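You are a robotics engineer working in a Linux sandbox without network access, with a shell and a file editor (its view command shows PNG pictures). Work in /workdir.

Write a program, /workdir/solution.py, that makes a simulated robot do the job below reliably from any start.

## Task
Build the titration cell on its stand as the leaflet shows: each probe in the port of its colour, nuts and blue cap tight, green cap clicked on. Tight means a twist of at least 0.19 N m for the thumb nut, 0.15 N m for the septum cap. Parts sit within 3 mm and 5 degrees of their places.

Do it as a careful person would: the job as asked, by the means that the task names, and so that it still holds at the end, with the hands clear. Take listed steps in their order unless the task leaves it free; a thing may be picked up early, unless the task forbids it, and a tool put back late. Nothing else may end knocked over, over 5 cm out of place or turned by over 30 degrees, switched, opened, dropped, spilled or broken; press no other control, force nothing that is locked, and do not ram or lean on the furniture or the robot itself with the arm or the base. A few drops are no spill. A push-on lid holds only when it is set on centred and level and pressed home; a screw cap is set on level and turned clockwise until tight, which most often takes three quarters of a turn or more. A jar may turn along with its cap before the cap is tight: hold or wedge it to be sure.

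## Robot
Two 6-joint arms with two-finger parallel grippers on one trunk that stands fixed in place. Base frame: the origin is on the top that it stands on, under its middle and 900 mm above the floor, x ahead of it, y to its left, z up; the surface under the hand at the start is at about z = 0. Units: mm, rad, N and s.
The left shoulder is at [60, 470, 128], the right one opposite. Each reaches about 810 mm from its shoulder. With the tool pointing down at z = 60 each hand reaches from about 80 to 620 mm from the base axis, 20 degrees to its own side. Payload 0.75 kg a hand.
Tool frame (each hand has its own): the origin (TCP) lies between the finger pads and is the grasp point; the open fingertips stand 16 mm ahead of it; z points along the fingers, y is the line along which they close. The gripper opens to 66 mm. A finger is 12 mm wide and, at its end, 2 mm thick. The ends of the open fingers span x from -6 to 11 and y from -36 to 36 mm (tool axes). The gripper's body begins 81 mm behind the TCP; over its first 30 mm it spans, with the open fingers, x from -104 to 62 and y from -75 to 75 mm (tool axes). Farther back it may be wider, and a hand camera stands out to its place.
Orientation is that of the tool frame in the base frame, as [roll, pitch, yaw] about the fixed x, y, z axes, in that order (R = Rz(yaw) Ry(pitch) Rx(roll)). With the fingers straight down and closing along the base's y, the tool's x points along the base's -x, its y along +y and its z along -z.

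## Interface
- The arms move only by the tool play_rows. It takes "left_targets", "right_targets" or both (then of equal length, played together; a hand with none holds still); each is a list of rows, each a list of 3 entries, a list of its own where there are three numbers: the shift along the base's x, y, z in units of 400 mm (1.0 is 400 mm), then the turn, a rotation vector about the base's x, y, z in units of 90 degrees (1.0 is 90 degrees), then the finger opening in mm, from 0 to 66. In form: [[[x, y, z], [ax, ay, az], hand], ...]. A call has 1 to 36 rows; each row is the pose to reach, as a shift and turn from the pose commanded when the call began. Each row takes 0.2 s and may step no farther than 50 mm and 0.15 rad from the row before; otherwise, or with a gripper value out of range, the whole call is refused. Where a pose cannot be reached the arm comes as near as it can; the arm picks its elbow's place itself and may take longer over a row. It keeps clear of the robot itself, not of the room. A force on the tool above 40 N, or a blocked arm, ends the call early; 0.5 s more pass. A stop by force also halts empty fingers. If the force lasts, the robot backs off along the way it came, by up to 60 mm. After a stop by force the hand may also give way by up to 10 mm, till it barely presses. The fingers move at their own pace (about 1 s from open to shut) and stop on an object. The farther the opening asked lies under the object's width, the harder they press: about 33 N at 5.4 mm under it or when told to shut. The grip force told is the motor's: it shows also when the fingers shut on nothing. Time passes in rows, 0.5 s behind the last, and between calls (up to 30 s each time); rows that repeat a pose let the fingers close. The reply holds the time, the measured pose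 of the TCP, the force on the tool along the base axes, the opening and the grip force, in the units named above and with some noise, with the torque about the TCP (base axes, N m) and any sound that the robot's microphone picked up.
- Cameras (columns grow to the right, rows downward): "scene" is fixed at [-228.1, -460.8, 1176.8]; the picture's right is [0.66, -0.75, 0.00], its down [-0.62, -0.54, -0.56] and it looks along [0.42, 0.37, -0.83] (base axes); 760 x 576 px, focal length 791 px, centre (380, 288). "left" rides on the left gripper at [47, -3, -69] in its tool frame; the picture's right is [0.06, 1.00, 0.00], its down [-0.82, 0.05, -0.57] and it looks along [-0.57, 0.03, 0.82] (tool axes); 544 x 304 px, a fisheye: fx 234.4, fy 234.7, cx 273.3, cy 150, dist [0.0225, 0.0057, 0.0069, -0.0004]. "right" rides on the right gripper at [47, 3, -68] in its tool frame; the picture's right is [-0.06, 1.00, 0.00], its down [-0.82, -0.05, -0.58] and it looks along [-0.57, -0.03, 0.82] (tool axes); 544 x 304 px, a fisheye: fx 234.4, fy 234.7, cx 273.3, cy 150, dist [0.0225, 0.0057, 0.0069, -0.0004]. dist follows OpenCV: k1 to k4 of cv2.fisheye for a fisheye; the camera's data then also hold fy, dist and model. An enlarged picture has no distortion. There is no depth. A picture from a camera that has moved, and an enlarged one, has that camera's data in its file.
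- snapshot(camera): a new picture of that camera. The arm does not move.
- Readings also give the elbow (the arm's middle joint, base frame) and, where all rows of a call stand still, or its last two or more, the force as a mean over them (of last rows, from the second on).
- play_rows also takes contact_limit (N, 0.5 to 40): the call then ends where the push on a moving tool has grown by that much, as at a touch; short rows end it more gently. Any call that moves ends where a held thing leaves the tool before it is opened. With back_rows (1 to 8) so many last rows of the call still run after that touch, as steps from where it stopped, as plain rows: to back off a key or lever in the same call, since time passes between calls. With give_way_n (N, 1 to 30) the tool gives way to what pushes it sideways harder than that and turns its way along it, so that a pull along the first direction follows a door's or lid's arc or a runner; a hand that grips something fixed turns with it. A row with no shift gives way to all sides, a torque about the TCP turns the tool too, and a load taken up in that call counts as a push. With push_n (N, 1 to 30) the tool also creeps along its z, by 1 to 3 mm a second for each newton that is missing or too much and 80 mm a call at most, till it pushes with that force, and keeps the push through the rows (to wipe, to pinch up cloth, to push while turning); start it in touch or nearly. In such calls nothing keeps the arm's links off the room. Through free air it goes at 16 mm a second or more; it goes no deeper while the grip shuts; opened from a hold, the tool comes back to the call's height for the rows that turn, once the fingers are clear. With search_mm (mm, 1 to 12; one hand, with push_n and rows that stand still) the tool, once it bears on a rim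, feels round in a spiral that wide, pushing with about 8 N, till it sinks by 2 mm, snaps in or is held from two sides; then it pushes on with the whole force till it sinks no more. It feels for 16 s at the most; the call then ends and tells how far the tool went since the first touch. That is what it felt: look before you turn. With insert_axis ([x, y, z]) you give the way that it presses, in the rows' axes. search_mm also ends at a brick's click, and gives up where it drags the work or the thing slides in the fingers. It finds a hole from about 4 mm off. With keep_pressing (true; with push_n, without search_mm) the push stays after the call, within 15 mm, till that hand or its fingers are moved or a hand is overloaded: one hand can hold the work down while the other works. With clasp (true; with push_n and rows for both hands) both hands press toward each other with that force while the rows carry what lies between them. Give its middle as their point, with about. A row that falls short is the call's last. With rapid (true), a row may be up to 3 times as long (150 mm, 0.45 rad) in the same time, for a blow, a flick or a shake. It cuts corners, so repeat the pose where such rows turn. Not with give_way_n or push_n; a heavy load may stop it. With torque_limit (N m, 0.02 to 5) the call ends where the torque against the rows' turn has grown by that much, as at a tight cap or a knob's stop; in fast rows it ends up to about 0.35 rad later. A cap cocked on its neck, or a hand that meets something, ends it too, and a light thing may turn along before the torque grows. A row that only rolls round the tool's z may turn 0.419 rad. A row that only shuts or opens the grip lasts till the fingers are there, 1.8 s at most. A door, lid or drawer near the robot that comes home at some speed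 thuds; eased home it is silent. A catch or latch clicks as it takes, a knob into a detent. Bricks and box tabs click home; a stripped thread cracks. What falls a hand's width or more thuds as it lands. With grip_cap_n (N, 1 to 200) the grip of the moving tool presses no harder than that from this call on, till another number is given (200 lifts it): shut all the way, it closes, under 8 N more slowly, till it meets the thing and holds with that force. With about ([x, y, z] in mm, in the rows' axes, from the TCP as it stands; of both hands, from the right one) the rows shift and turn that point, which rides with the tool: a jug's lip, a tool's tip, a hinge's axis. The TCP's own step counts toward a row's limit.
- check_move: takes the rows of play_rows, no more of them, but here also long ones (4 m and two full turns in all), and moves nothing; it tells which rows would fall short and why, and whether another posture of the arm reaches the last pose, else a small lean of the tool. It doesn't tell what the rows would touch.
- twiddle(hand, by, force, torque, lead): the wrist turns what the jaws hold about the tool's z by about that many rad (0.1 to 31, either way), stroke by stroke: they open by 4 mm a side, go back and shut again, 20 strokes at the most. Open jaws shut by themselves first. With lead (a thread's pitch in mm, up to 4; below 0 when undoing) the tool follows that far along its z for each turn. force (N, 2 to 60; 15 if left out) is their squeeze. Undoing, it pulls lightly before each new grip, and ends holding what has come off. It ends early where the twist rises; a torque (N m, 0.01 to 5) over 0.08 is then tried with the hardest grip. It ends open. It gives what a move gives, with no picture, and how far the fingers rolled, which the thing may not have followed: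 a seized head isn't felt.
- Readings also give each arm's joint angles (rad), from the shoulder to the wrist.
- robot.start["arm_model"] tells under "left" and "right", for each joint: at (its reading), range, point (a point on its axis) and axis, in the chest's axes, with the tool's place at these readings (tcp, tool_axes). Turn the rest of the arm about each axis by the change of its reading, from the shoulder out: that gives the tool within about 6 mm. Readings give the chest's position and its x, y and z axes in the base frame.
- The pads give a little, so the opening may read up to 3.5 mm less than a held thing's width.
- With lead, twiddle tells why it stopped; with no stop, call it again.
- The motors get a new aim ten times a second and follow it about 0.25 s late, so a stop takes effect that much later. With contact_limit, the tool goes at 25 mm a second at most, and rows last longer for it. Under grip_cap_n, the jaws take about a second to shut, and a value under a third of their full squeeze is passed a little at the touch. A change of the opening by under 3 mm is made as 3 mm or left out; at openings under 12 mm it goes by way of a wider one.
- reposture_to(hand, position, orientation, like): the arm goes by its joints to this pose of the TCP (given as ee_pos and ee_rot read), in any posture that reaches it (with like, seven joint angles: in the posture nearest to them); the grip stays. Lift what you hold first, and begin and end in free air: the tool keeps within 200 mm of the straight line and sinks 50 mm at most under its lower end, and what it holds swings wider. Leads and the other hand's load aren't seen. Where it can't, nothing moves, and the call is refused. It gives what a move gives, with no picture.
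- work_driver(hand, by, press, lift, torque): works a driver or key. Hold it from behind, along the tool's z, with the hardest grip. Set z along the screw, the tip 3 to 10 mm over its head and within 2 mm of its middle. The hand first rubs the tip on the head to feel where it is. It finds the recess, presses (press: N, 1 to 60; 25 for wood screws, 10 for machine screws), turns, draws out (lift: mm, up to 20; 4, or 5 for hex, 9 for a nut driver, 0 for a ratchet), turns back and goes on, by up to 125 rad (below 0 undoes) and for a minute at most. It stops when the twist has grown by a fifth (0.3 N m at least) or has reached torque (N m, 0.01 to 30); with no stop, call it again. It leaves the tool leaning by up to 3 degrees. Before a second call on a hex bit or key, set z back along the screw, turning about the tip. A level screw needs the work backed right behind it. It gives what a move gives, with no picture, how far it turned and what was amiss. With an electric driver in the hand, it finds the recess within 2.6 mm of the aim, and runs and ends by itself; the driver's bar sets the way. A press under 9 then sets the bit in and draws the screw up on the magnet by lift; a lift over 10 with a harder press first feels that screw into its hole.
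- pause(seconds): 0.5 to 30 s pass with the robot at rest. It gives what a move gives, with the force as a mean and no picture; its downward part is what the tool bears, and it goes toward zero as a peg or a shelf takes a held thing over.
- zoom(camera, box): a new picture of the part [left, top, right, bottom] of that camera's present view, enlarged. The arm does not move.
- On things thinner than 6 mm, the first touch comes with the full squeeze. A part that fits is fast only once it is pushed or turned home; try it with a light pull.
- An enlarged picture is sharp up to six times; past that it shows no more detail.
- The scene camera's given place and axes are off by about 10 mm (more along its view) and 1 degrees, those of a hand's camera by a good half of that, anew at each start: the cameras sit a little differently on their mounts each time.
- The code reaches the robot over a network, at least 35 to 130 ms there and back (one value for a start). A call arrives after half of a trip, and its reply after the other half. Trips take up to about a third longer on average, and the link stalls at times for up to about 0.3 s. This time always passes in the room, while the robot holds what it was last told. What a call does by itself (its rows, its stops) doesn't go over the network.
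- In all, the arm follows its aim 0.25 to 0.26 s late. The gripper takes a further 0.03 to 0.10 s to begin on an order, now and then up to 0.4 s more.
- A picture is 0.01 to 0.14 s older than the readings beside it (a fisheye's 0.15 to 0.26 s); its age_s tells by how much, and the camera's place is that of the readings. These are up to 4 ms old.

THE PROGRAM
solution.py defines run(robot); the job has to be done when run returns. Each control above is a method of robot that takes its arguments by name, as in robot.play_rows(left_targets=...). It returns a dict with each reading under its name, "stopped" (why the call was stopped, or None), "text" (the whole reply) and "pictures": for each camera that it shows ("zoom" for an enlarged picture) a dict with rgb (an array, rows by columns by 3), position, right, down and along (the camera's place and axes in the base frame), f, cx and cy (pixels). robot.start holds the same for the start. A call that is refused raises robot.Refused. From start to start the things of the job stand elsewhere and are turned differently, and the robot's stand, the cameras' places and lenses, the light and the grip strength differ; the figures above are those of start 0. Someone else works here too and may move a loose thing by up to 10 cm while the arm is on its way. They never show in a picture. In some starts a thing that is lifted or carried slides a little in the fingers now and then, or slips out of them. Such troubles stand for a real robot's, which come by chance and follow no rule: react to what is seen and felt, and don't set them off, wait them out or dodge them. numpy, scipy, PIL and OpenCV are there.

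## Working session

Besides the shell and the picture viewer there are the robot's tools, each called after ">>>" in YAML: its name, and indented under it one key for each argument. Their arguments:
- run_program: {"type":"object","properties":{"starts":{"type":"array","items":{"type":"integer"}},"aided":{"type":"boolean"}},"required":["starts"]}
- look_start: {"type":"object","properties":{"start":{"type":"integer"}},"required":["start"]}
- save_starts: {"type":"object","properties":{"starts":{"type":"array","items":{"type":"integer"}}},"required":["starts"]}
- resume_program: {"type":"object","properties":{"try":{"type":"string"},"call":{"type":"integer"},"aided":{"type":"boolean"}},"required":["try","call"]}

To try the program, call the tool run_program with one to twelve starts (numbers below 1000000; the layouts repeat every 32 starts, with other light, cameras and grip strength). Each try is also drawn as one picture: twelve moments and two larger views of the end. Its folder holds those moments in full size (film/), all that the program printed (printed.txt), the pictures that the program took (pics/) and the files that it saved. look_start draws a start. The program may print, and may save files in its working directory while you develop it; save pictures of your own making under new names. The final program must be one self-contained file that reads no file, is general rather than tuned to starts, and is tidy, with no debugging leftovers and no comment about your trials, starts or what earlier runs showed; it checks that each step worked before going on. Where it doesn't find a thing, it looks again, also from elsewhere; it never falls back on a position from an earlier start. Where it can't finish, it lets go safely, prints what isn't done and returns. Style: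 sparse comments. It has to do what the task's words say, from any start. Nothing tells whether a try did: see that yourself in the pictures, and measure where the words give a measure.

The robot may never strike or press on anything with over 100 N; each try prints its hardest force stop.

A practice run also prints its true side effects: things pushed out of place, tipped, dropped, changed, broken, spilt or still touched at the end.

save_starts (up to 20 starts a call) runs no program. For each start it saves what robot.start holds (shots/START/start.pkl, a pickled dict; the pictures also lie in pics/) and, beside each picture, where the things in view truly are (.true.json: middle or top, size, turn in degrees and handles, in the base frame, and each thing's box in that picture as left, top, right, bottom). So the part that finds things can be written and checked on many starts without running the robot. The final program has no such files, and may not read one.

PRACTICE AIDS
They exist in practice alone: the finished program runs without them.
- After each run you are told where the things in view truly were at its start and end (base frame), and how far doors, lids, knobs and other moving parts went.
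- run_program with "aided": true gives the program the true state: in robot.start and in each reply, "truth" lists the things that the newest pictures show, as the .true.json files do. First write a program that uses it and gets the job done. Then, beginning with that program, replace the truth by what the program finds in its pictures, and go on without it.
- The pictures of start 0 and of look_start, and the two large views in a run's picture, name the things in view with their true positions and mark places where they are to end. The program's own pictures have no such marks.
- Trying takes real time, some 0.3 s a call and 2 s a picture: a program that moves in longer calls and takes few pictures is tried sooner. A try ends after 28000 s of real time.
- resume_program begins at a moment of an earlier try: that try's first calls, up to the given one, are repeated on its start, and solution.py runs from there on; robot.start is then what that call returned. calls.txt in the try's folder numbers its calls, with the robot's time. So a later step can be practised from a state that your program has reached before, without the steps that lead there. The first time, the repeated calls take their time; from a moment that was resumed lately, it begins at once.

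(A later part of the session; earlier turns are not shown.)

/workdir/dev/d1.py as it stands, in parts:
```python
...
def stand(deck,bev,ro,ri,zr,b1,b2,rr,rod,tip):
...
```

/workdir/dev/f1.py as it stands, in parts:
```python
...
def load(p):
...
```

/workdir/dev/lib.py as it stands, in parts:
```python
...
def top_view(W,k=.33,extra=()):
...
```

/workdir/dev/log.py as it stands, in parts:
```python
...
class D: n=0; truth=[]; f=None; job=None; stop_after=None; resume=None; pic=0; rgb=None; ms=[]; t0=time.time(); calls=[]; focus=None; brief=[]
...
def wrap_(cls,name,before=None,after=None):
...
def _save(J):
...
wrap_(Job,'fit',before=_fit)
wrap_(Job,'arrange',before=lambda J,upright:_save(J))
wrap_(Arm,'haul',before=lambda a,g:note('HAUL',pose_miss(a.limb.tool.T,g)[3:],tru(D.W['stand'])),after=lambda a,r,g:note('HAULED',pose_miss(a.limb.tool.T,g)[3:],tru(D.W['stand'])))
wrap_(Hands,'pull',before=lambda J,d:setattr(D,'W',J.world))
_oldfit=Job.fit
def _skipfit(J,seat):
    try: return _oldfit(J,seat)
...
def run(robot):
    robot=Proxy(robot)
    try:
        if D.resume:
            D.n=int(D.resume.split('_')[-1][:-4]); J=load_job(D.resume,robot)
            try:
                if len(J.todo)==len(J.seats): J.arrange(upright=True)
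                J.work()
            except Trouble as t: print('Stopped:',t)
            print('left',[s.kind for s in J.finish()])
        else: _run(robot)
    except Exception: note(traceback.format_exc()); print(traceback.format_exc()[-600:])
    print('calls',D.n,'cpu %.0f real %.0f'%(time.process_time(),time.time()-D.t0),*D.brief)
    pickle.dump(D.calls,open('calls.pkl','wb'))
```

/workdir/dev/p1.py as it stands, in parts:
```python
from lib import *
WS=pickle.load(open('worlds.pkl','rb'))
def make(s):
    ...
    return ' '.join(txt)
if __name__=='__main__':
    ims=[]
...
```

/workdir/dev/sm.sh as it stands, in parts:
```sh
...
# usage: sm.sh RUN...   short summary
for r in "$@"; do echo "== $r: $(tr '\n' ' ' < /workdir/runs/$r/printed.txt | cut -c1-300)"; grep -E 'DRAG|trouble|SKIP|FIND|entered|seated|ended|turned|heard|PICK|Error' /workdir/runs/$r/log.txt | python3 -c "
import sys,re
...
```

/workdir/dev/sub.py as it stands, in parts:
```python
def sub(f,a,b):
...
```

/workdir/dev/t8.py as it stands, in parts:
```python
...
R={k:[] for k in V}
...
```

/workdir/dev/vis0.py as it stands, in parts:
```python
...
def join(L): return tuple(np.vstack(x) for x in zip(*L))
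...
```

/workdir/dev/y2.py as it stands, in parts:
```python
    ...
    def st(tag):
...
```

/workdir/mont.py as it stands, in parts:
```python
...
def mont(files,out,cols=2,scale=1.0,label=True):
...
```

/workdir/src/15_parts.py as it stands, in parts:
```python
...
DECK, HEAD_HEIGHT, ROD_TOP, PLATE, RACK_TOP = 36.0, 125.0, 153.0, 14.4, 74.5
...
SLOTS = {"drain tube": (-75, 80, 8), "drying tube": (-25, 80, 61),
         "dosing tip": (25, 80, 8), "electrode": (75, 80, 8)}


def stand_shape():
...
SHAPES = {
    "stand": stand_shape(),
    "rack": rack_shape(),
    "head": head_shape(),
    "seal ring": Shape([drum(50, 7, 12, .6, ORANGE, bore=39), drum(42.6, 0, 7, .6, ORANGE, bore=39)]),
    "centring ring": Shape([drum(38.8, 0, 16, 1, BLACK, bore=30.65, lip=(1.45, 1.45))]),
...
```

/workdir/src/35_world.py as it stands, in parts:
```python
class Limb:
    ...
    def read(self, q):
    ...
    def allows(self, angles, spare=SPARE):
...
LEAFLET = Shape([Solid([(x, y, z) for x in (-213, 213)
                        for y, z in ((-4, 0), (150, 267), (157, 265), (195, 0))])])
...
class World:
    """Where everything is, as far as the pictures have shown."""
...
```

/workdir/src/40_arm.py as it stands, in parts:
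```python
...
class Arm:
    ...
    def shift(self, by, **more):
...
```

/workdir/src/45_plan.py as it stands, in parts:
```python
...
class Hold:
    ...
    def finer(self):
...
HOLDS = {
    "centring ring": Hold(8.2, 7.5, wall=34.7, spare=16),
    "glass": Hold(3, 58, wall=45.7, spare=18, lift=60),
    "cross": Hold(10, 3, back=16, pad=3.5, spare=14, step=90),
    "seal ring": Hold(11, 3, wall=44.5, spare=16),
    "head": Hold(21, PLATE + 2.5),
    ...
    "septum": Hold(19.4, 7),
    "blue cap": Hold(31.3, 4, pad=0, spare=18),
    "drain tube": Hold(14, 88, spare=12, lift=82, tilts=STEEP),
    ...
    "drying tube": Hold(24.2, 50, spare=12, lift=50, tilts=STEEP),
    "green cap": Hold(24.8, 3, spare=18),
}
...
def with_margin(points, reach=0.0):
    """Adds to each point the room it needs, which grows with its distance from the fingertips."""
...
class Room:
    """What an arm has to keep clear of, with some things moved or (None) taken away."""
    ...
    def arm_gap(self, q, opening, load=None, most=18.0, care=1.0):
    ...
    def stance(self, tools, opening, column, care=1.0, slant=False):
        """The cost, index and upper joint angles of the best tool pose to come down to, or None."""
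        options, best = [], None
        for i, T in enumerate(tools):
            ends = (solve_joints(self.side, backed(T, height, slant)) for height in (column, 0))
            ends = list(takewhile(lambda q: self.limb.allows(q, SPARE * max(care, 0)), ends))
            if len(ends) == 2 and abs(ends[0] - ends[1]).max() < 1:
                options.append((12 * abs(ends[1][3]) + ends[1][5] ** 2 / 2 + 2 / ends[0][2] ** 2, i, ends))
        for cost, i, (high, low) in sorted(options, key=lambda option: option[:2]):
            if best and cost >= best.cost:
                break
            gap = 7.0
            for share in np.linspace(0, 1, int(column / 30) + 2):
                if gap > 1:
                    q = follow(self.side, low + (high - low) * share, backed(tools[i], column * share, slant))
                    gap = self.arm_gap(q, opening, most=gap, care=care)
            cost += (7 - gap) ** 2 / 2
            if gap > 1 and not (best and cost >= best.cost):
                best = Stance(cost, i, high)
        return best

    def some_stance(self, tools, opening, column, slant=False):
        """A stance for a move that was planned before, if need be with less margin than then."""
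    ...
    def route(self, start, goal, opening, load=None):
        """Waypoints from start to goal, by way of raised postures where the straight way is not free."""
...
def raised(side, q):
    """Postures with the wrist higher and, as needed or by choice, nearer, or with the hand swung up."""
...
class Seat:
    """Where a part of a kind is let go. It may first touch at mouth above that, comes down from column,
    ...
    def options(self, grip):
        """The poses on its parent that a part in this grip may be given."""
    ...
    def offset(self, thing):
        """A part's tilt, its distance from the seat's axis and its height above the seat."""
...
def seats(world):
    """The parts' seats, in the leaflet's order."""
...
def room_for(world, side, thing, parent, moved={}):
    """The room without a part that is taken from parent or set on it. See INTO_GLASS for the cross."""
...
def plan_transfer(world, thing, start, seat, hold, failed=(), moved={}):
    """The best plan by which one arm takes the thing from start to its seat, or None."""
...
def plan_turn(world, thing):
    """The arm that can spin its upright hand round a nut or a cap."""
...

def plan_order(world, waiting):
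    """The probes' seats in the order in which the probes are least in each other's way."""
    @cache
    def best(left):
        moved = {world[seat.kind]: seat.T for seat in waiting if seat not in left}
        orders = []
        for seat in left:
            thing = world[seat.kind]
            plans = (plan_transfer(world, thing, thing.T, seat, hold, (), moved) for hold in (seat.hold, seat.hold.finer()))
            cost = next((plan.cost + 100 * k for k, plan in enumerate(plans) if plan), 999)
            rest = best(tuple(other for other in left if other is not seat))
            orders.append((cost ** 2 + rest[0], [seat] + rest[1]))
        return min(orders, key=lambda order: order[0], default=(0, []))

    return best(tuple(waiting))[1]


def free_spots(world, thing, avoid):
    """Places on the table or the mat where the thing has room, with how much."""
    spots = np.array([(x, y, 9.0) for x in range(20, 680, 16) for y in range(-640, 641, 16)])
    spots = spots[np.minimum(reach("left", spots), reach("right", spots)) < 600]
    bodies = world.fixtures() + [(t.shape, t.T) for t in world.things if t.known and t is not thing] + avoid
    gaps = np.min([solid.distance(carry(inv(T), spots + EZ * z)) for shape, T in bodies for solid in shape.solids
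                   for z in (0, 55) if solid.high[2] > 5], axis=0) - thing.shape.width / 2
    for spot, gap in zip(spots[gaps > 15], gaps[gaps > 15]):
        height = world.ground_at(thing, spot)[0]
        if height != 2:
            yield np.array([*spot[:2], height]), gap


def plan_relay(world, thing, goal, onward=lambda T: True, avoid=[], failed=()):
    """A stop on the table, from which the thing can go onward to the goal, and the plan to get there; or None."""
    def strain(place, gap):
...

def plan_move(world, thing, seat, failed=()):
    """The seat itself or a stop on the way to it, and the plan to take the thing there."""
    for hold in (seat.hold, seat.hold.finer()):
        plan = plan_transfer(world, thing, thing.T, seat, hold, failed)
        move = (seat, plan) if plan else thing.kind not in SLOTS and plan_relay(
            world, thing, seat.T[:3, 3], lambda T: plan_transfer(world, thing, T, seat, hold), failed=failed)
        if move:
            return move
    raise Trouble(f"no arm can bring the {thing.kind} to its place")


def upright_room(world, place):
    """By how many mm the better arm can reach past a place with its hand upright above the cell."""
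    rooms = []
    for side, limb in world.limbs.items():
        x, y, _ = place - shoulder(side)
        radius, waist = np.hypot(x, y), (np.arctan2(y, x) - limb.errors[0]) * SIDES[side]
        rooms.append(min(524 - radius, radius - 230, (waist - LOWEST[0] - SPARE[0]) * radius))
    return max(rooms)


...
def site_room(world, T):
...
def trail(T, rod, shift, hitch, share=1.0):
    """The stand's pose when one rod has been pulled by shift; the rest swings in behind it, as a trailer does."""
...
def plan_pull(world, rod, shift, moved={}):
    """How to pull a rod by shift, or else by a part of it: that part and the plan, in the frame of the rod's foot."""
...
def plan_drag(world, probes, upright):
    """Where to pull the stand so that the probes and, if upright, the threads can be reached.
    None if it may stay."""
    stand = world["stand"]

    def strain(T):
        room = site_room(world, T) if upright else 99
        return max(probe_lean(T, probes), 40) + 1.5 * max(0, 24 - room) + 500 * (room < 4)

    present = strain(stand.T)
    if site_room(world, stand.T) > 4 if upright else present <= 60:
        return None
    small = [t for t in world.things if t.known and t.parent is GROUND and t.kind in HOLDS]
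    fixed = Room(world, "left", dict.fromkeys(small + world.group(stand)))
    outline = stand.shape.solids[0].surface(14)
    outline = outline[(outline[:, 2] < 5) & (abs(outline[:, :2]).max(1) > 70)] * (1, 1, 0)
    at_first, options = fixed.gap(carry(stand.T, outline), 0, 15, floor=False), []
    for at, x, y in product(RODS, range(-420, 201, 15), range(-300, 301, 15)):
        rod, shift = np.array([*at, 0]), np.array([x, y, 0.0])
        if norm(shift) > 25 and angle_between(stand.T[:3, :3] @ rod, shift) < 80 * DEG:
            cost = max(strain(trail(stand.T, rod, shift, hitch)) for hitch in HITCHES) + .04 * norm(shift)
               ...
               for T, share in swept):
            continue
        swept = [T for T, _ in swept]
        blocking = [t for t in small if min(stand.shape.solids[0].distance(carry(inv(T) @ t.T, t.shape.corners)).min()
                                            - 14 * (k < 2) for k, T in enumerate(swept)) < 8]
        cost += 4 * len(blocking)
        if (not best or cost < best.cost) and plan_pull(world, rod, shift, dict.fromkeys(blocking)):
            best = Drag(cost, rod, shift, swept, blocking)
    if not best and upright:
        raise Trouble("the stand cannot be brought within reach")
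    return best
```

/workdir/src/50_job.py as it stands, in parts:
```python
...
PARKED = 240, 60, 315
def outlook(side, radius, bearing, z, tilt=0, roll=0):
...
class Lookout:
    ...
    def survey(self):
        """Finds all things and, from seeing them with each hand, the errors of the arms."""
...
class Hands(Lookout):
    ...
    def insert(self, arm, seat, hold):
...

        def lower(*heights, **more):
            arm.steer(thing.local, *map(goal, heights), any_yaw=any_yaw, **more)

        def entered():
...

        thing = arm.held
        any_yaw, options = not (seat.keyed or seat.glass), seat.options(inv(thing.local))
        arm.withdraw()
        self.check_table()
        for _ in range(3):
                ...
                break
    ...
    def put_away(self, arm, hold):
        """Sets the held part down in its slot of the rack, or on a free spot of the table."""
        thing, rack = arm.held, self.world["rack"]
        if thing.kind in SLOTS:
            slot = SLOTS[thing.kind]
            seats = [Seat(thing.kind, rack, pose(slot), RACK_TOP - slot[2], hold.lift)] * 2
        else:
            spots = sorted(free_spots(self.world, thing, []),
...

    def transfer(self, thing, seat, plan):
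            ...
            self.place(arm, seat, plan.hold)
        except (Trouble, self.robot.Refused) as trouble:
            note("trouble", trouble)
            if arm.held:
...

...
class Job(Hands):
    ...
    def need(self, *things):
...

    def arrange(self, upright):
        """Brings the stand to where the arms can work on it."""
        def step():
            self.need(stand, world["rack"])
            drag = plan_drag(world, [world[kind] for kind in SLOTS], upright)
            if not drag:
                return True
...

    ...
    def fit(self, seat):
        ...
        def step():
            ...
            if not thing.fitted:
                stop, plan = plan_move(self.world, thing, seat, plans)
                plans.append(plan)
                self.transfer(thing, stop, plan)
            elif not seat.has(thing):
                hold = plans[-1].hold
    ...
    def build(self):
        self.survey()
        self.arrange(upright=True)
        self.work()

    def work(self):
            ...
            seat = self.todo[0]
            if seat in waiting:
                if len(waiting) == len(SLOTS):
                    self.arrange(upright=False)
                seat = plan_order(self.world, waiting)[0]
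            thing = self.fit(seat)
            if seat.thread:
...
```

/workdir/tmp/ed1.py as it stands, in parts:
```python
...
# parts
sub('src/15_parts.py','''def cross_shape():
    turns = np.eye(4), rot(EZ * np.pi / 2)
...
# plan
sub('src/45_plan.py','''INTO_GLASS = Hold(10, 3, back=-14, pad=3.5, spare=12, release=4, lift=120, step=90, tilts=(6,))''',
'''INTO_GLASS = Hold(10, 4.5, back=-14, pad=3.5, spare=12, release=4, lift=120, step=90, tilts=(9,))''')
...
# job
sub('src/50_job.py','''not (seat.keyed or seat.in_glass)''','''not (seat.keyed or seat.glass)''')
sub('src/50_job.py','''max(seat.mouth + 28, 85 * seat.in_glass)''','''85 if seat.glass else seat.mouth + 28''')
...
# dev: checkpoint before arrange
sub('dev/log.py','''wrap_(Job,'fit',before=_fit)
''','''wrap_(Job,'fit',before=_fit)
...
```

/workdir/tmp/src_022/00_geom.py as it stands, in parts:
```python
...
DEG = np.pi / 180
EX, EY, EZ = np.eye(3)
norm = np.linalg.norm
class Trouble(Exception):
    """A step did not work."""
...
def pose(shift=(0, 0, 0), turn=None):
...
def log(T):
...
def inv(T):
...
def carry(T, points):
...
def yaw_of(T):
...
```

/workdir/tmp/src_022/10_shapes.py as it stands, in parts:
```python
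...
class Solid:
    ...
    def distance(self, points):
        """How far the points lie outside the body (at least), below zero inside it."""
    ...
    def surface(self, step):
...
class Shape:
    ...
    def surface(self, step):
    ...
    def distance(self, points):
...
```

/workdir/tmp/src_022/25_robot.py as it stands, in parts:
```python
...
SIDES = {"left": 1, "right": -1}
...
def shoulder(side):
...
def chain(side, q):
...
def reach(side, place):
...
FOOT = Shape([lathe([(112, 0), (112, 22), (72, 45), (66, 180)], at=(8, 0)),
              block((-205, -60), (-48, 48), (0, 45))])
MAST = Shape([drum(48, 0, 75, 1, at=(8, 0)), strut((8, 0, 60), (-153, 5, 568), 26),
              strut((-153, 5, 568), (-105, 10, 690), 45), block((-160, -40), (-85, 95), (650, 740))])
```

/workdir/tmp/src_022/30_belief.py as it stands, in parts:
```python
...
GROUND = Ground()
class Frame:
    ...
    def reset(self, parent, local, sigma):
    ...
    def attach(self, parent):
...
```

View /workdir/tmp/m4.png

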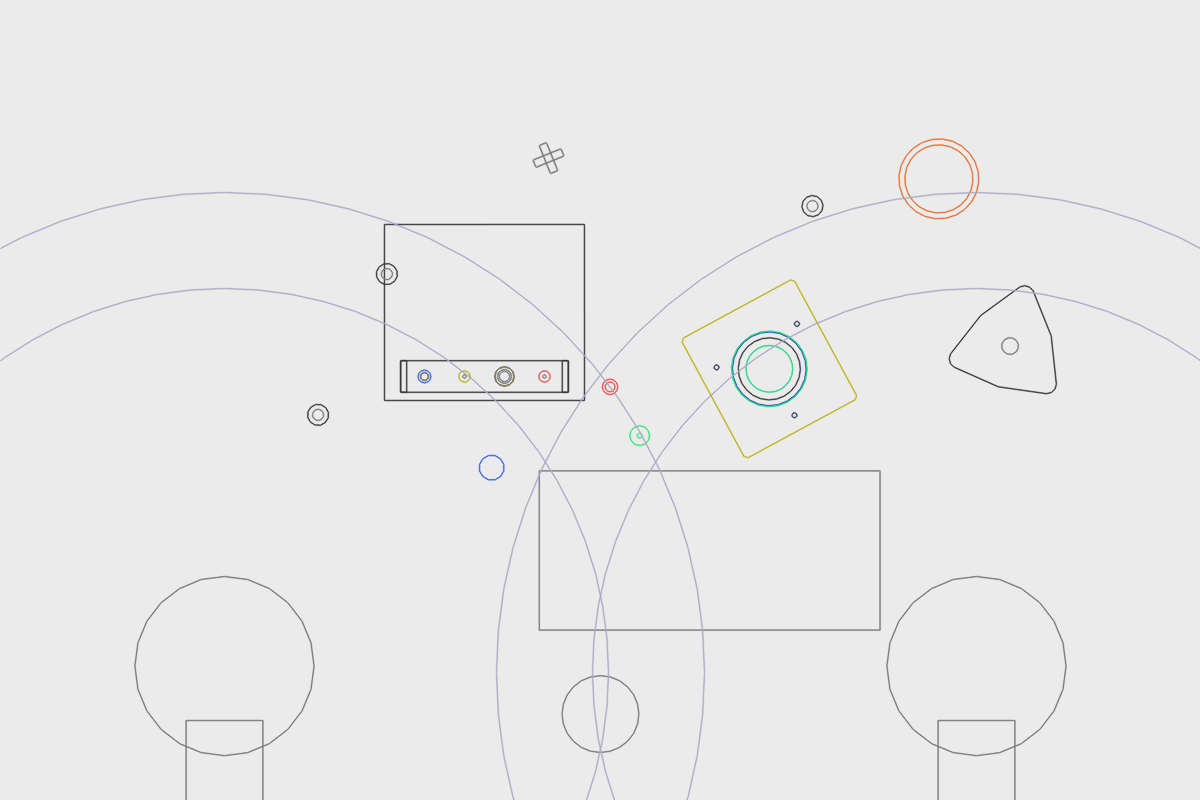

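```bash
cd /workdir/dev && python - <<'E'
from sub import sub
sub('src/45_plan.py','''        if move:
            return move
    raise Trouble(f"no arm can bring the {thing.kind} to its place")
''','''        if move:
            return move
    move = thing.kind not in SLOTS and plan_relay(world, thing, seat.T[:3, 3], failed=failed)
    if not move:
        raise Trouble(f"no arm can bring the {thing.kind} to its place")
    return move
''')
sub('src/45_plan.py','''    """The probes' seats in the order in which the probes are least in each other's way."""''','''    """The highest cost of a move and the probes' seats, in the order in which they are least in each other's way."""''')
sub('src/45_plan.py','''            orders.append((cost ** 2 + rest[0], [seat] + rest[1]))
        return min(orders, key=lambda order: order[0], default=(0, []))

    return best(tuple(waiting))[1]
''','''            orders.append((norm([cost, rest[0]], 6), [seat] + rest[1]))
        return min(orders, key=lambda order: order[0], default=(0, []))

    return best(tuple(waiting))
''')
sub('src/45_plan.py','''    """Where to pull the stand so that the probes and, if upright, the threads can be reached.
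    None if it may stay."""''','''    """Where to pull the stand so that the probes and, if upright, the threads are easier to reach; or None."""''')
sub('src/45_plan.py','''    present = strain(stand.T)
    if site_room(world, stand.T) > 4 if upright else present <= 60:
        return None
''','''    present = strain(stand.T)
''')
sub('src/45_plan.py','''    if not best and upright:
        raise Trouble("the stand cannot be brought within reach")
    return best''','''    return best''')
sub('src/50_job.py','''    def arrange(self, upright):
        """Brings the stand to where the arms can work on it."""
        def step():
            self.need(stand, world["rack"])
            drag = plan_drag(world, [world[kind] for kind in SLOTS], upright)
''','''    def arrange(self, waiting, upright):
        """Brings the stand to where the waiting probes can be put in and, if upright, the threads be turned."""
        def step():
            self.need(stand, world["rack"])
            if site_room(world, stand.T) > 4 if upright else plan_order(world, waiting)[0] < 95:
                return True
            drag = plan_drag(world, [world[seat.kind] for seat in waiting], upright)
''')
sub('src/50_job.py','''        self.survey()
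        self.arrange(upright=True)
        self.work()
''','''        self.survey()
        self.work()
''')
sub('src/50_job.py','''            if seat in waiting:
                if len(waiting) == len(SLOTS):
                    self.arrange(upright=False)
                seat = plan_order(self.world, waiting)[0]
''','''            if seat is self.seats[0] or seat in waiting:
                self.arrange(waiting, upright=seat not in waiting)
            if seat in waiting:
                seat = plan_order(self.world, waiting)[1][0]
''')
sub('dev/log.py',"before=lambda J,upright:_save(J))","before=lambda J,*a,**k:_save(J))")
sub('dev/log.py',"                if len(J.todo)==len(J.seats): J.arrange(upright=True)\n","")
E
cat > dry.py <<'E'
"""Dry run of Job's logic. usage: dry.py N... (N>=100: synthetic)"""
from lib import *
WS=pickle.load(open('worlds.pkl','rb'))
SMALL=('nut','septum','blue cap','green cap','cross')
def note(*a): pass
def layout(s):
    rng=np.random.default_rng(s)
    b=s if s<100 else [3,4,15,17][s%4] if s>=1000 else s%20
    things=list(WS[b]['things']); leaf=WS[b]['leaflet']; R=dict(things)['rack']
    if b in(5,6,9,13,18): leaf=R@pose([-290 if b==5 else -240,245,0])
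    have=[k for k,T in things]; missing=[k for k in set(SMALL) if k not in have]+['nut']*(3-have.count('nut'))
    if s>=100:
        missing=list(SMALL)+['nut']*2; things=[(k,T) for k,T in things if k not in SMALL]
        G=pose(np.r_[rng.uniform(-20,20,2),0]); things=[(k,G@T) for k,T in things]; leaf=G@leaf; R=G@R
    for k in missing:
        while True:
            p=carry(R,[rng.uniform(-400,215),rng.uniform(-280,280),0]); sh=SHAPES[k]
            if min(reach(h,p) for h in SIDES)>755 or p[0]<60: continue
            bodies=[(SHAPES[a],T) for a,T in things]+[(LEAFLET,leaf),(MAST,np.eye(4))]+[(FOOT,pose(shoulder(h)*(1,1,0))) for h in SIDES]
            gap=min(so.distance(carry(inv(T),p+EZ*np.array([[8],[65]]))).min() if not so.bore else norm(carry(inv(T),p)[:2])-so.high[0] for shp,T in bodies for so in shp.solids if so.high[2]>5)
            q=carry(inv(leaf),p)
            if gap<sh.width/2+12 or abs(q[0])<230 and q[1]>0: continue
            out=(abs(carry(inv(R),p)[:2])-(125,110)).max()
            things.append((k,pose(p*(1,1,0)+EZ*4*(out<0),EZ*rng.uniform(0,7)))); break
    return things,leaf
class Dry(Job):
    def __init__(self,s):
        self.rng=np.random.default_rng(s); things,leaf=layout(s)
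        W=self.world=World(); W.leaflet=leaf
        for kind,T in things:
            t=next(t for t in W.things if t.kind==kind and not t.known); t.reset(GROUND,T,0.); t.known=True
        for k in SLOTS: W[k].attach(W['rack'])
        for h,l in W.limbs.items(): l.read(outlook(h,*PARKED))
        self.robot=type('R',(),{'Refused':type('X',(Exception,),{})}); self.arms={}
        self.seats=seats(W); self.todo=list(self.seats); self.txt=[]; self.ims=[]; self.pulls=0
    def name(self,plan): return '%s%d%s'%(plan.side[0],plan.slope,'*' if plan.hold.care<1 else '')
    def transfer(self,th,seat,plan):
        W=self.world; side,grip,hold=plan.side,plan.grip,plan.hold; R=Room(W,side); R2=Room(W,side,{th:None})
        self.txt.append(('%s:%s' if seat.parent is not GROUND else '(%s:%s)')%(th.kind[:3],self.name(plan)))
        hi=R2.some_stance([th.T@grip],hold.opening,hold.lift).above
        opts=seat.options(grip); to=room_for(W,side,th,seat.parent).some_stance([seat.parent.T@t@grip for t in opts],hold.width+hold.release,seat.column)
        if abs(hi[3])>1: self.txt[-1]+='~%.1f'%hi[3]
        try:
            R.route(outlook(side,*PARKED),hi,hold.opening); R2.route(hi,to.above,hold.width,with_margin(carry(inv(grip),th.shape.surface(8))))
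        except Trouble: self.txt[-1]+='/NOWAY'; raise
        th.reset(seat.parent,opts[to.index],0.); th.snapped=True
    def turn(self,th,thread,turns,easy=0):
        p=plan_turn(self.world,th)
        if easy: self.txt[-1]+='@'+p.side[0]
        return True
    def pull(self,d):
        W=self.world; p=plan_pull(W,d.rod,d.shift)
        if not p: self.txt.append('PULL?'); raise Trouble('no pull')
        self.txt.append('D%d,%d%s'%(*p[0][:2],self.name(p[1])))
        W['stand'].reset(GROUND,trail(W['stand'].T,d.rod,p[0]*self.rng.uniform(.88,1.08),self.rng.uniform(120,350)),0.)
    def find(self,th): pass
    def sight(self,*a): pass
    def dry(self):
        try: self.work(); return True
        except Trouble as t: self.txt.append('FAIL '+str(t)); return False
if __name__=='__main__':
    ids=[i for a in sys.argv[1:] for i in (range(*map(int,a.split(':'))) if ':' in a else [int(a)])]
    for s in ids:
        t0=time.time(); J=Dry(s); ok=J.dry()
        print(s,' '.join(J.txt),'%.0fs'%(time.time()-t0),flush=True)
        if not ok:
            im=top_view(J.world,.4); cv2.putText(im,'%d %s'%(s,J.txt[-1][5:]),(3,14),0,.45,(0,0,255),1); cv2.imwrite('../tmp/fail_%d.png'%s,im)
E
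rm -f ../tmp/fail_*; (python dry.py 3 15 5 > ../tmp/p1a.txt & python dry.py 4 17 14 8 > ../tmp/p1b.txt; wait); cat ../tmp/p1a.txt ../tmp/p1b.txt
```

```text
Traceback (most recent call last):
  File "/workdir/dev/dry.py", line 64, in <module>
    t0=time.time(); J=Dry(s); ok=J.dry()
                                 ~~~~~^^
  File "/workdir/dev/dry.py", line 59, in dry
    try: self.work(); return True
         ~~~~~~~~~^^
  File "/workdir/src/50_job.py", line 477, in work
    self.arrange(waiting, upright=seat not in waiting)
    ~~~~~~~~~~~~^^^^^^^^^^^^^^^^^^^^^^^^^^^^^^^^^^^^^^
  File "/workdir/src/50_job.py", line 435, in arrange
    self.persist(step, 16)
    ~~~~~~~~~~~~^^^^^^^^^^
  File "/workdir/src/50_job.py", line 403, in persist
    if step():
       ~~~~^^
  File "/workdir/src/50_job.py", line 426, in step
    note("DRAG", drag.rod, drag.shift, [t.kind for t in drag.blocking], stand.T[:3, 3], yaw_of(stand.T) / DEG)
    ^^^^
NameError: name 'note' is not defined. Did you mean: 'None'?
Traceback (most recent call last):
  File "/workdir/dev/dry.py", line 64, in <module>
    t0=time.time(); J=Dry(s); ok=J.dry()
                                 ~~~~~^^
  File "/workdir/dev/dry.py", line 59, in dry
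    try: self.work(); return True
         ~~~~~~~~~^^
  File "/workdir/src/50_job.py", line 477, in work
    self.arrange(waiting, upright=seat not in waiting)
    ~~~~~~~~~~~~^^^^^^^^^^^^^^^^^^^^^^^^^^^^^^^^^^^^^^
  File "/workdir/src/50_job.py", line 435, in arrange
    self.persist(step, 16)
    ~~~~~~~~~~~~^^^^^^^^^^
  File "/workdir/src/50_job.py", line 403, in persist
    if step():
       ~~~~^^
  File "/workdir/src/50_job.py", line 426, in step
    note("DRAG", drag.rod, drag.shift, [t.kind for t in drag.blocking], stand.T[:3, 3], yaw_of(stand.T) / DEG)
    ^^^^
NameError: name 'note' is not defined. Did you mean: 'None'?
```

```bash
cd /workdir/dev && sed -i '/^ *note(/d' ../src/*.py && grep -n "note(" ../src/*; python - <<'E'
from sub import sub
sub('dev/log.py',"_oldfit=Job.fit\n","""def _trouble(self,*a): Exception.__init__(self,*a); note('trouble',*a)
Trouble.__init__=_trouble
def _place(J,arm,seat,hold): D.seat=seat; D.arm=arm
wrap_(Hands,'place',before=_place)
def _off(tag):
    return lambda arm,*a,**k: arm.held and note(tag,D.seat.offset(arm.held)[2])
wrap_(Arm,'press',before=_off('entered'))
wrap_(Arm,'feel_for_hole',before=_off('FEEL'),after=lambda a,r,n:_off('entered')(a))
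wrap_(Arm,'relax',before=_off('seated'))
def _look(J,r,*a,**k): D.sights=getattr(D,'sights',[])[-1:]+[r]
wrap_(Lookout,'look',after=_look)
wrap_(Hands,'inspect',after=lambda J,r,arm,th:note('ended',[(th in s.seen,th in s.missed) for s in D.sights],log(inv(J.seat.local)@th.local)*(57,57,57,1,1,1)))
wrap_(Arm,'screw',after=lambda a,r,*k:note('turned',r[0]/2/np.pi,r[1]))
_plan_drag=plan_drag
def plan_drag(W,*a):
    d=_plan_drag(W,*a); st=W['stand']
    if d: note('DRAG',d.rod[:2].round(),d.shift[:2],[t.kind for t in d.blocking],st.T[:2,3].round(),round(yaw_of(st.T)/DEG))
    return d
_oldfit=Job.fit
""")
sub('src/50_job.py',"""        except (Trouble, self.robot.Refused) as trouble:
            if arm.held:""","""        except (Trouble, self.robot.Refused):
            if arm.held:""")
E
sed -i "s/'DRAG|trouble|SKIP|FIND|entered/'DRAG|trouble|SKIP|FIND|FEEL|entered/" sm.sh
(python dry.py 3 15 5 > ../tmp/p1a.txt & python dry.py 4 17 14 8 > ../tmp/p1b.txt; wait); cat ../tmp/p1a.txt ../tmp/p1b.txt
```

```text
3 (hea:r0) (sea:r0) (gla:r40) (nut:r12) D-75,-95r33 D-75,-97r33 D-75,-75r33 cen:r12 gla:r0 cro:r13 sea:r0 hea:r0 nut:r12@r nut:r0@r (nut:l0) nut:r0@r (sep:l102*)~-1.0 sep:r0 blu:r12@r (gre:r0) D-25,100r40 D-13,67r40 D-22,82l52 D-15,90l40 ele:l45 dos:l33 dry:l33 dra:l40 gre:r24 68s
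15 (cen:r0) (gla:r0) (sep:r24) D-90,-40r33 D-90,-30r33 D-90,-45r33 cen:r12 gla:r0 (cro:l12) cro:r13 sea:r12 hea:r0 (nut:l33) nut:r0@r (nut:l12) nut:r0@r (nut:l12) nut:r0@r sep:r0 (blu:l12) blu:r0@r D-22,54r40 D-18,36l58 D-45,90l40 ele:l52 dry:l40 dos:l40 dra:r33 gre:l45 56s
5 cen:l12 gla:l0 (cro:l33) cro:l13 sea:l0 hea:l0 (nut:r50*) nut:l0@l (nut:r12) nut:l0@l nut:r24@l sep:l24 blu:r40@l dra:l24 dry:l33 dos:l45 ele:r45 gre:l0 16s
4 (hea:r0) (cen:r0) (gla:r0) D-37,-97r33 D-45,-60r33 cen:r12 gla:r0 (cro:l89*) cro:r13 sea:r12 hea:r0 nut:r24@r (nut:l33) nut:r0@r (nut:l33) nut:r0@r sep:r12 (blu:l33) blu:r0@r D0,45l58 D0,30l40 dra:r40 ele:l58 dry:r52 FAIL no arm can bring the dosing tip to its place 74s
17 (cen:r0) (nut:r24) D-75,-60r40 D-67,-67r33 D-75,-60r33 cen:r12 gla:r45 (cro:r12) cro:r13 sea:r24 hea:r0 nut:l40@r nut:r0@r (nut:l12) nut:r0@r (sep:l12) sep:r0 (blu:l12) blu:r0@r D0,75l40 D0,75l40 dra:l40 ele:l40 dos:l45 dry:l24 gre:l24 51s
14 cen:l12 gla:l0 (cro:l43*) cro:l13 sea:l0 hea:l0 nut:l0@l nut:l12@l nut:l24@l (sep:r24) sep:l12 blu:l12@l D-30,-30r40 dra:l24 dry:l33 dos:l45 ele:r52 (gre:r0) gre:l0 19s
8 (cro:l24) D75,0l33 cen:l12 gla:l0 (cro:l24) cro:l13 sea:l0 hea:l0 nut:l0@l nut:l12@l nut:r45@l sep:l24 blu:l12@l dra:l24 dos:r40 dry:r33 ele:l58 gre:r33 18s
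```

```bash
cd /workdir/dev && python - <<'E'
from sub import sub
s=open('../src/45_plan.py').read()
a=s.index('def plan_order('); b=s.index('def free_spots(')
s=s[:a]+'''def slot_seat(world, kind, slot):
    return Seat(kind, world["rack"], slot, RACK_TOP - slot[2, 3], HOLDS[kind].lift)


def plan_probe(world, seat, failed=(), moved={}):
    """A probe's seat, or its twin's free slot as a stop from which the other arm takes it on, and the plan; or None."""
    thing, twin = world[seat.kind], TWINS.get(seat.kind)
    for hold in (seat.hold, seat.hold.finer()):
        plan, penalty = plan_transfer(world, thing, thing.T, seat, hold, failed, moved), 100 * (hold.care < 1)
        if plan:
            return seat, plan._replace(cost=plan.cost + penalty)
        if twin and (world[twin].fitted or world[twin] in moved):
            stop = slot_seat(world, seat.kind, pose(SLOTS[twin]))
            onward = plan_transfer(world, thing, stop.T, seat, hold, failed, moved)
            plan = onward and plan_transfer(world, thing, thing.T, stop, hold, failed, moved)
            if plan:
                return stop, plan._replace(cost=max(plan.cost, onward.cost) + 15 + penalty)


def plan_order(world, waiting):
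    """About the highest cost of a move, and the order of the seats in which the probes least hinder each other."""
    @cache
    def best(left):
        moved, orders = {world[seat.kind]: seat.T for seat in waiting if seat not in left}, []
        for seat in left:
            move, rest = plan_probe(world, seat, (), moved), best(tuple(other for other in left if other is not seat))
            orders.append((norm([move[1].cost if move else 999, rest[0]], 6), [seat] + rest[1]))
        return min(orders, key=lambda order: order[0], default=(0, []))

    return best(tuple(waiting))


'''+s[b:]
a=s.index('def plan_move('); b=s.index('def upright_room(')
s=s[:a]+'''def plan_move(world, thing, seat, failed=()):
    """The seat itself or a stop on the way to it, and the plan to take the thing there; or None."""
    if thing.kind in SLOTS:
        return plan_probe(world, seat, failed)
    for hold in (seat.hold, seat.hold.finer()):
        plan = plan_transfer(world, thing, thing.T, seat, hold, failed)
        move = (seat, plan) if plan else plan_relay(
            world, thing, seat.T[:3, 3], lambda T: plan_transfer(world, thing, T, seat, hold), failed=failed)
        if move:
            return move
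    return plan_relay(world, thing, seat.T[:3, 3], failed=failed)


'''+s[b:]
open('../src/45_plan.py','w').write(s)
sub('src/15_parts.py','''         "dosing tip": (25, 80, 8), "electrode": (75, 80, 8)}
''','''         "dosing tip": (25, 80, 8), "electrode": (75, 80, 8)}
TWINS = {"dosing tip": "drain tube", "drain tube": "dosing tip"}
''')
sub('src/50_job.py','''        thing, rack = arm.held, self.world["rack"]
        if thing.kind in SLOTS:
            slot = SLOTS[thing.kind]
            seats = [Seat(thing.kind, rack, pose(slot), RACK_TOP - slot[2], hold.lift)] * 2
''','''        thing = arm.held
        if thing.kind in SLOTS:
            seats = [slot_seat(self.world, thing.kind, thing.haunts[self.world["rack"]])] * 2
''')
sub('src/50_job.py','''                stop, plan = plan_move(self.world, thing, seat, plans)
                plans.append(plan)
                self.transfer(thing, stop, plan)
''','''                move = plan_move(self.world, thing, seat, plans)
                if not move:
                    raise Trouble(f"no arm can bring the {thing.kind} to its place")
                plans.append(move[1])
                self.transfer(thing, *move)
''')
E
rm -f ../tmp/fail_*; (timeout 560 python dry.py 4 1000:1005 > ../tmp/p1a.txt & timeout 560 python dry.py 100:120 > ../tmp/p1b.txt; wait); cat ../tmp/p1a.txt ../tmp/p1b.txt
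```

```text
4 (hea:r0) (cen:r0) (gla:r0) D-37,-97r33 D-45,-60r33 cen:r12 gla:r0 (cro:l89*) cro:r13 sea:r12 hea:r0 nut:r24@r (nut:l33) nut:r0@r (nut:l33) nut:r0@r sep:r12 (blu:l33) blu:r0@r D0,45l58 D0,30l40 dra:r40 dos:l12 dos:r40 dry:r52 ele:l58 gre:r0 63s
1000 (hea:r0) (cen:r0) (nut:r33) D-95,-30r33 D-90,-37r33 D-90,-30r33 cen:r12 gla:r40 (cro:l24) cro:r13 sea:r0 hea:r0 nut:r12@r nut:r0@r (nut:l12) nut:r0@r (sep:l12) sep:r0 (blu:l40) blu:r0@r D-22,90l64 D-30,105l40 ele:l45 dos:l33 dry:l33 dra:l40 gre:l40 46s
1001 (hea:r0) (gla:r0) (nut:r12) D-40,-90r33 D-52,-60r33 D-60,-60r33 cen:r12 gla:r0 (cro:l45) cro:r13 sea:r12 hea:r0 nut:r12@r nut:r0@r nut:r33@r (sep:r48*) sep:r0 (blu:l24) blu:r0@r D0,97r40 D0,63l52 D0,45l40 dra:r33 dos:l12 dos:r33 dry:r45 ele:l58 (gre:l45) (gre:l66*) (gre:r12*) gre:r0 103s
1002 (cen:r0) (gla:r0) (nut:r33) (nut:r12) D-90,-30r33 D-90,-37r33 D-90,-30r33 cen:r12 gla:r0 cro:r13 sea:r0 hea:r0 nut:r0@r (nut:l12) nut:r0@r nut:r0@r (sep:l45) sep:r0 (blu:l24) blu:r0@r D-27,49r40 D-26,31l58 D-45,90l40 ele:l52 dos:l40 dry:l40 dra:r33 gre:r45 61s
1003 (cen:r0) (gre:r0) D-75,-60r33 D-82,-52r33 D-75,-60r33 cen:r12 gla:r40 (cro:l33) cro:r13 sea:r12 hea:r0 nut:l45@r (nut:l24) nut:r0@r (nut:l40) nut:r0@r (sep:l12) sep:r0 (blu:l12) blu:r0@r D0,67l40 D0,75l40 dra:l40 ele:l33 dos:l45 dry:l24 gre:r24 57s
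1004 (hea:r0) (cen:r0) (nut:r24) D-90,-20r33 D-82,-37r33 D-90,-45r33 cen:r12 gla:r33 (cro:l12) cro:r13 sea:r0 hea:r0 nut:r0@r (nut:l12) nut:r0@r (nut:l48*) nut:r0@r (sep:l45) sep:r0 (blu:l48*) blu:r0@r D-18,36r45 D-30,75l52 D-15,75l40 ele:l52 dos:l40 dry:l40 dra:l45 gre:l45 72s
100 (cen:l33) (nut:l12) D-75,-15l33 (cen:l33) cen:l12 gla:l0 (cro:r0) cro:l13 sea:l0 hea:l0 nut:l12@l nut:l24@l nut:l33@l (sep:r33) sep:l0 blu:l24@l dra:l24 dry:l33 dos:l45 ele:r52 (gre:r24*) gre:l0 19s
101 cen:l12 gla:l0 (cro:r0) cro:l13 sea:l0 hea:l0 nut:l24@l (nut:r0) nut:l12@l nut:r24@l sep:l0 blu:l33@l dry:l33 dra:l24 dos:l45 ele:r52 gre:l0 14s
102 cen:l12 gla:l0 (cro:r24) (cro:r33) cro:l13 sea:l0 hea:l0 nut:r24@l nut:r33@l nut:r0@l sep:r24 blu:r24@l ele:r24 dry:r33 dra:r24 dos:r0 dos:l40 gre:r33 15s
103 (hea:r0) (cen:r0) (cro:r0) D-95,-20r33 D-82,-37r33 D-90,-45r33 cen:r12 gla:r33 cro:r13 sea:r0 hea:r0 nut:r0@r (nut:l33) nut:r0@r (nut:l12) nut:r0@r sep:r40 (blu:l12) blu:r0@r dry:r64 dra:r45 dos:l12 dos:r45 FAIL no arm can bring the electrode to its place 150s
104 (hea:r0) (gla:r0) (blu:r0) D-45,-95r33 D-45,-82r33 D-60,-60r33 cen:r12 gla:r0 (cro:l45*) cro:r13 sea:r24 hea:r0 nut:r12@r (nut:l24) nut:r0@r (nut:l24) nut:r0@r sep:r24 blu:r0@r D9,72r40 D0,49r45 D0,120l45 dra:r40 dos:l12 dos:r40 dry:l40 ele:l52 gre:l45 64s
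105 cen:l12 gla:l0 (cro:r0) cro:l13 sea:l0 hea:l0 nut:l0@l nut:l0@l nut:l0@l sep:l24 blu:l0@l dra:l24 dry:l33 dos:l40 ele:r52 (gre:r0) gre:l0 14s
106 cen:l12 gla:l0 (cro:l12) cro:l13 sea:l0 hea:l0 nut:l0@l nut:r45@l nut:r24@l sep:l0 blu:l24@l dra:l33 ele:r45 dos:r24 dos:l33 dry:l40 gre:l40 16s
107 (gla:l0) (blu:l24) D-30,105l33 cen:r12 gla:l0 cro:r13 sea:l0 hea:l0 nut:r0@r (nut:r12) nut:r24@l nut:r24@l sep:r24 blu:l24@l dra:r33 ele:r24 dos:r33 dry:r12 gre:r12 25s
108 D75,0l33 cen:l12 gla:l0 (cro:r24) cro:l13 sea:l0 hea:l0 nut:l12@l nut:l12@l (nut:r12) nut:l0@l sep:l0 blu:l0@l dra:l24 dry:r33 dos:r40 ele:l58 gre:r40 20s
109 cen:l12 gla:l0 (cro:l24) cro:l13 sea:l0 hea:l0 (nut:r12) nut:l0@l nut:l24@l nut:r24@l sep:l0 blu:r45@l dra:l24 dry:l33 dos:l40 ele:r52 (gre:r24) gre:l0 14s
110 (sep:r0) D-30,-30l33 cen:r12 gla:r12 (cro:r16*) cro:r13 sea:l24 hea:l24 nut:l33@r nut:r0@r nut:r0@r sep:r0 blu:r0@r dos:r0 ele:r0 dry:r0 dra:r0 gre:r0 11s
111 (gla:l0) D60,0l33 cen:l12 gla:l0 (cro:r0) cro:l13 sea:l0 hea:l0 nut:l0@l nut:l0@l nut:r33@l sep:r45 blu:l0@l dos:l33 ele:l40 dra:l12 dry:l12 (gre:r12) gre:l24 15s
112 cen:l12 gla:l24 (cro:r24) (cro:l12) cro:l13 sea:l0 hea:l0 nut:l0@l nut:r24@l nut:r24@r sep:r12 blu:l12@l ele:r33 dry:r24 dra:r24 dos:r0 dos:l40 gre:r33 18s
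113 cen:l12 gla:l0 (cro:r12) cro:l13 sea:l0 hea:l0 nut:l33@l nut:r33@l (nut:r12) nut:l0@l sep:l12 (blu:l56*)/NOWAY (blu:l66*)/NOWAY (blu:l62*)/NOWAY (blu:l56*)/NOWAY (blu:l72*)/NOWAY (blu:l66*)/NOWAY (blu:l62*)/NOWAY (blu:l56*)/NOWAY (blu:l72*)/NOWAY (blu:l66*)/NOWAY FAIL there is no free way for the arm 22s
114 cen:l12 gla:l0 (cro:r0) cro:l13 sea:l0 hea:l0 nut:l0@l nut:l12@l nut:r33@l sep:l24 blu:r45@l D-75,-30r40 dry:r40 dra:r33 dos:l52 ele:r40 gre:r45 23s
115 (hea:r0) (cen:r0) (nut:r48*) D-85,-70r40 D-90,-60r33 D-90,-45r33 cen:r12 gla:r0 (cro:r12) cro:r13 sea:r12 hea:r0 nut:r0@r nut:r0@r (nut:l12) nut:r0@r (sep:r54*) sep:r0 blu:r12@r D-30,80r40 D-18,36r40 D-22,60l45 D-30,75l40 ele:l52 dos:l40 dry:l40 dra:l52 gre:l40 75s
116 cen:l12 gla:l12 cro:l13 sea:l0 hea:l0 (nut:r0) nut:l0@l nut:r33@l nut:r40@l sep:l12 (blu:l66*) blu:l24@l dra:l12 dry:l24 dos:r45 ele:l45 gre:l33 17s
```

```bash
cd /workdir/dev && sed -i 's/onward.cost) + 15 + penalty/onward.cost) + 28 + penalty/' ../src/45_plan.py && python - <<'E'
from lib import *
mont([cv2.imread(f) for f in sorted(glob.glob('../tmp/fail_*'))],'../tmp/m.png',2)
E
```

```text
(no output)
```

View /workdir/tmp/m.png

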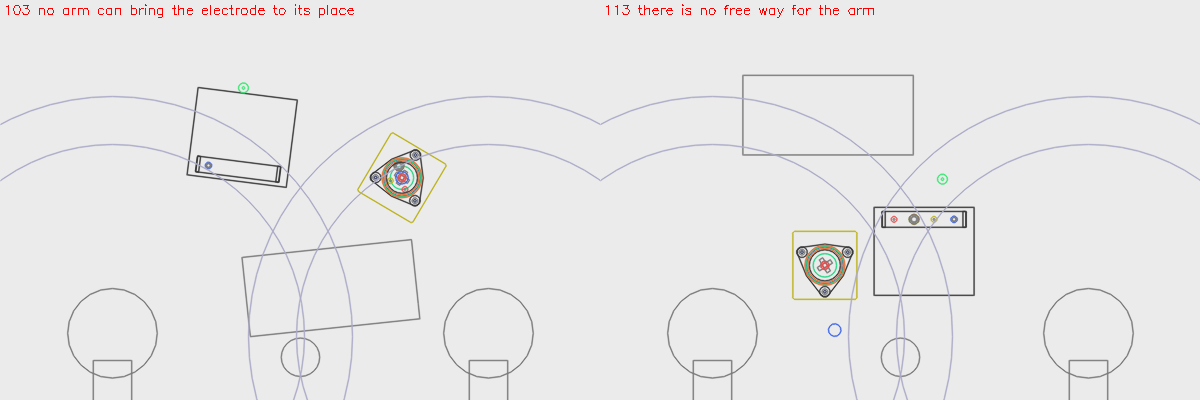

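```bash
cd /workdir/dev && cat > q1.py <<'E'
from dry import *
import dry
class D2(Dry):
    def transfer(self,th,seat,plan):
        if th.kind=='blue cap':
            W=self.world; side,grip,hold=plan.side,plan.grip,plan.hold; R=Room(W,side); R2=Room(W,side,{th:None})
            hi=R2.some_stance([th.T@grip],hold.opening,hold.lift).above; print(th.middle,hi,chain(side,hi)[-1],'wrist',chain(side,hi)[4,:3,3])
            print('gap',R.arm_gap(hi,hold.opening))
            for q in raised(side,hi): print(q,R.limb.allows(q,-.01),[round(R.arm_gap(hi+(q-hi)*s,hold.opening),1) for s in np.linspace(0,1,8)])
            try: print(R.route(outlook(side,*PARKED),hi,hold.opening))
            except Trouble: print('first fails')
            sys.exit()
        super().transfer(th,seat,plan)
D2(113).dry()
E
python q1.py | sed 's/np.float64//g'
```

```text
[ 75.98 164.38  10.6 ] [-1.3  -0.23  2.47 -0.6   0.6   1.79] [[  0.83   0.51  -0.21  77.67]
 [  0.39  -0.82  -0.43 167.81]
 [ -0.39   0.28  -0.88  71.57]
 [  0.     0.     0.     1.  ]] wrist [120.   253.51 247.02]
gap 2.7318928875288755
[-1.3  -0.34  2.37 -0.6   0.6   1.79] True [(2.7), (3.6), (2.7), (-0.4), (1.3), (-4.4), (-3.2), (4.4)]
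[-1.3  -0.42  2.22 -0.6   0.6   1.79] True [(2.7), (1.1), (-0.1), (0.4), (10.5), 18.0, 18.0, 18.0]
[-1.3  -0.44  2.01 -0.6   0.6   1.79] True [(2.7), (-3.2), (0.8), 18.0, 18.0, 18.0, 18.0, 18.0]
[-1.3  -0.4   1.67 -0.6   0.6   1.79] True [(2.7), (-4.7), 18.0, 18.0, 18.0, 18.0, 18.0, 18.0]
[-1.3  -0.37  2.36 -0.6   0.6   1.79] True [(2.7), (4.9), (2.1), (-1.1), (-3.8), (-3.3), (5.9), (12.1)]
[-1.3  -0.46  2.02 -0.6   0.6   1.79] True [(2.7), (-3.0), (1.1), 18.0, 18.0, 18.0, 18.0, 18.0]
[-1.3  -0.38  1.54 -0.6   0.6   1.79] True [(2.7), (-3.0), 18.0, 18.0, 18.0, 18.0, 18.0, 18.0]
[-1.3  -0.36  2.35 -0.6   0.6   1.79] True [(2.7), (4.7), (1.2), (-2.0), (-4.3), (-3.3), (3.9), (10.9)]
[-1.3  -0.44  2.1  -0.6   0.6   1.79] True [(2.7), (-2.1), (-4.3), (9.6), 18.0, 18.0, 18.0, 18.0]
first fails
```

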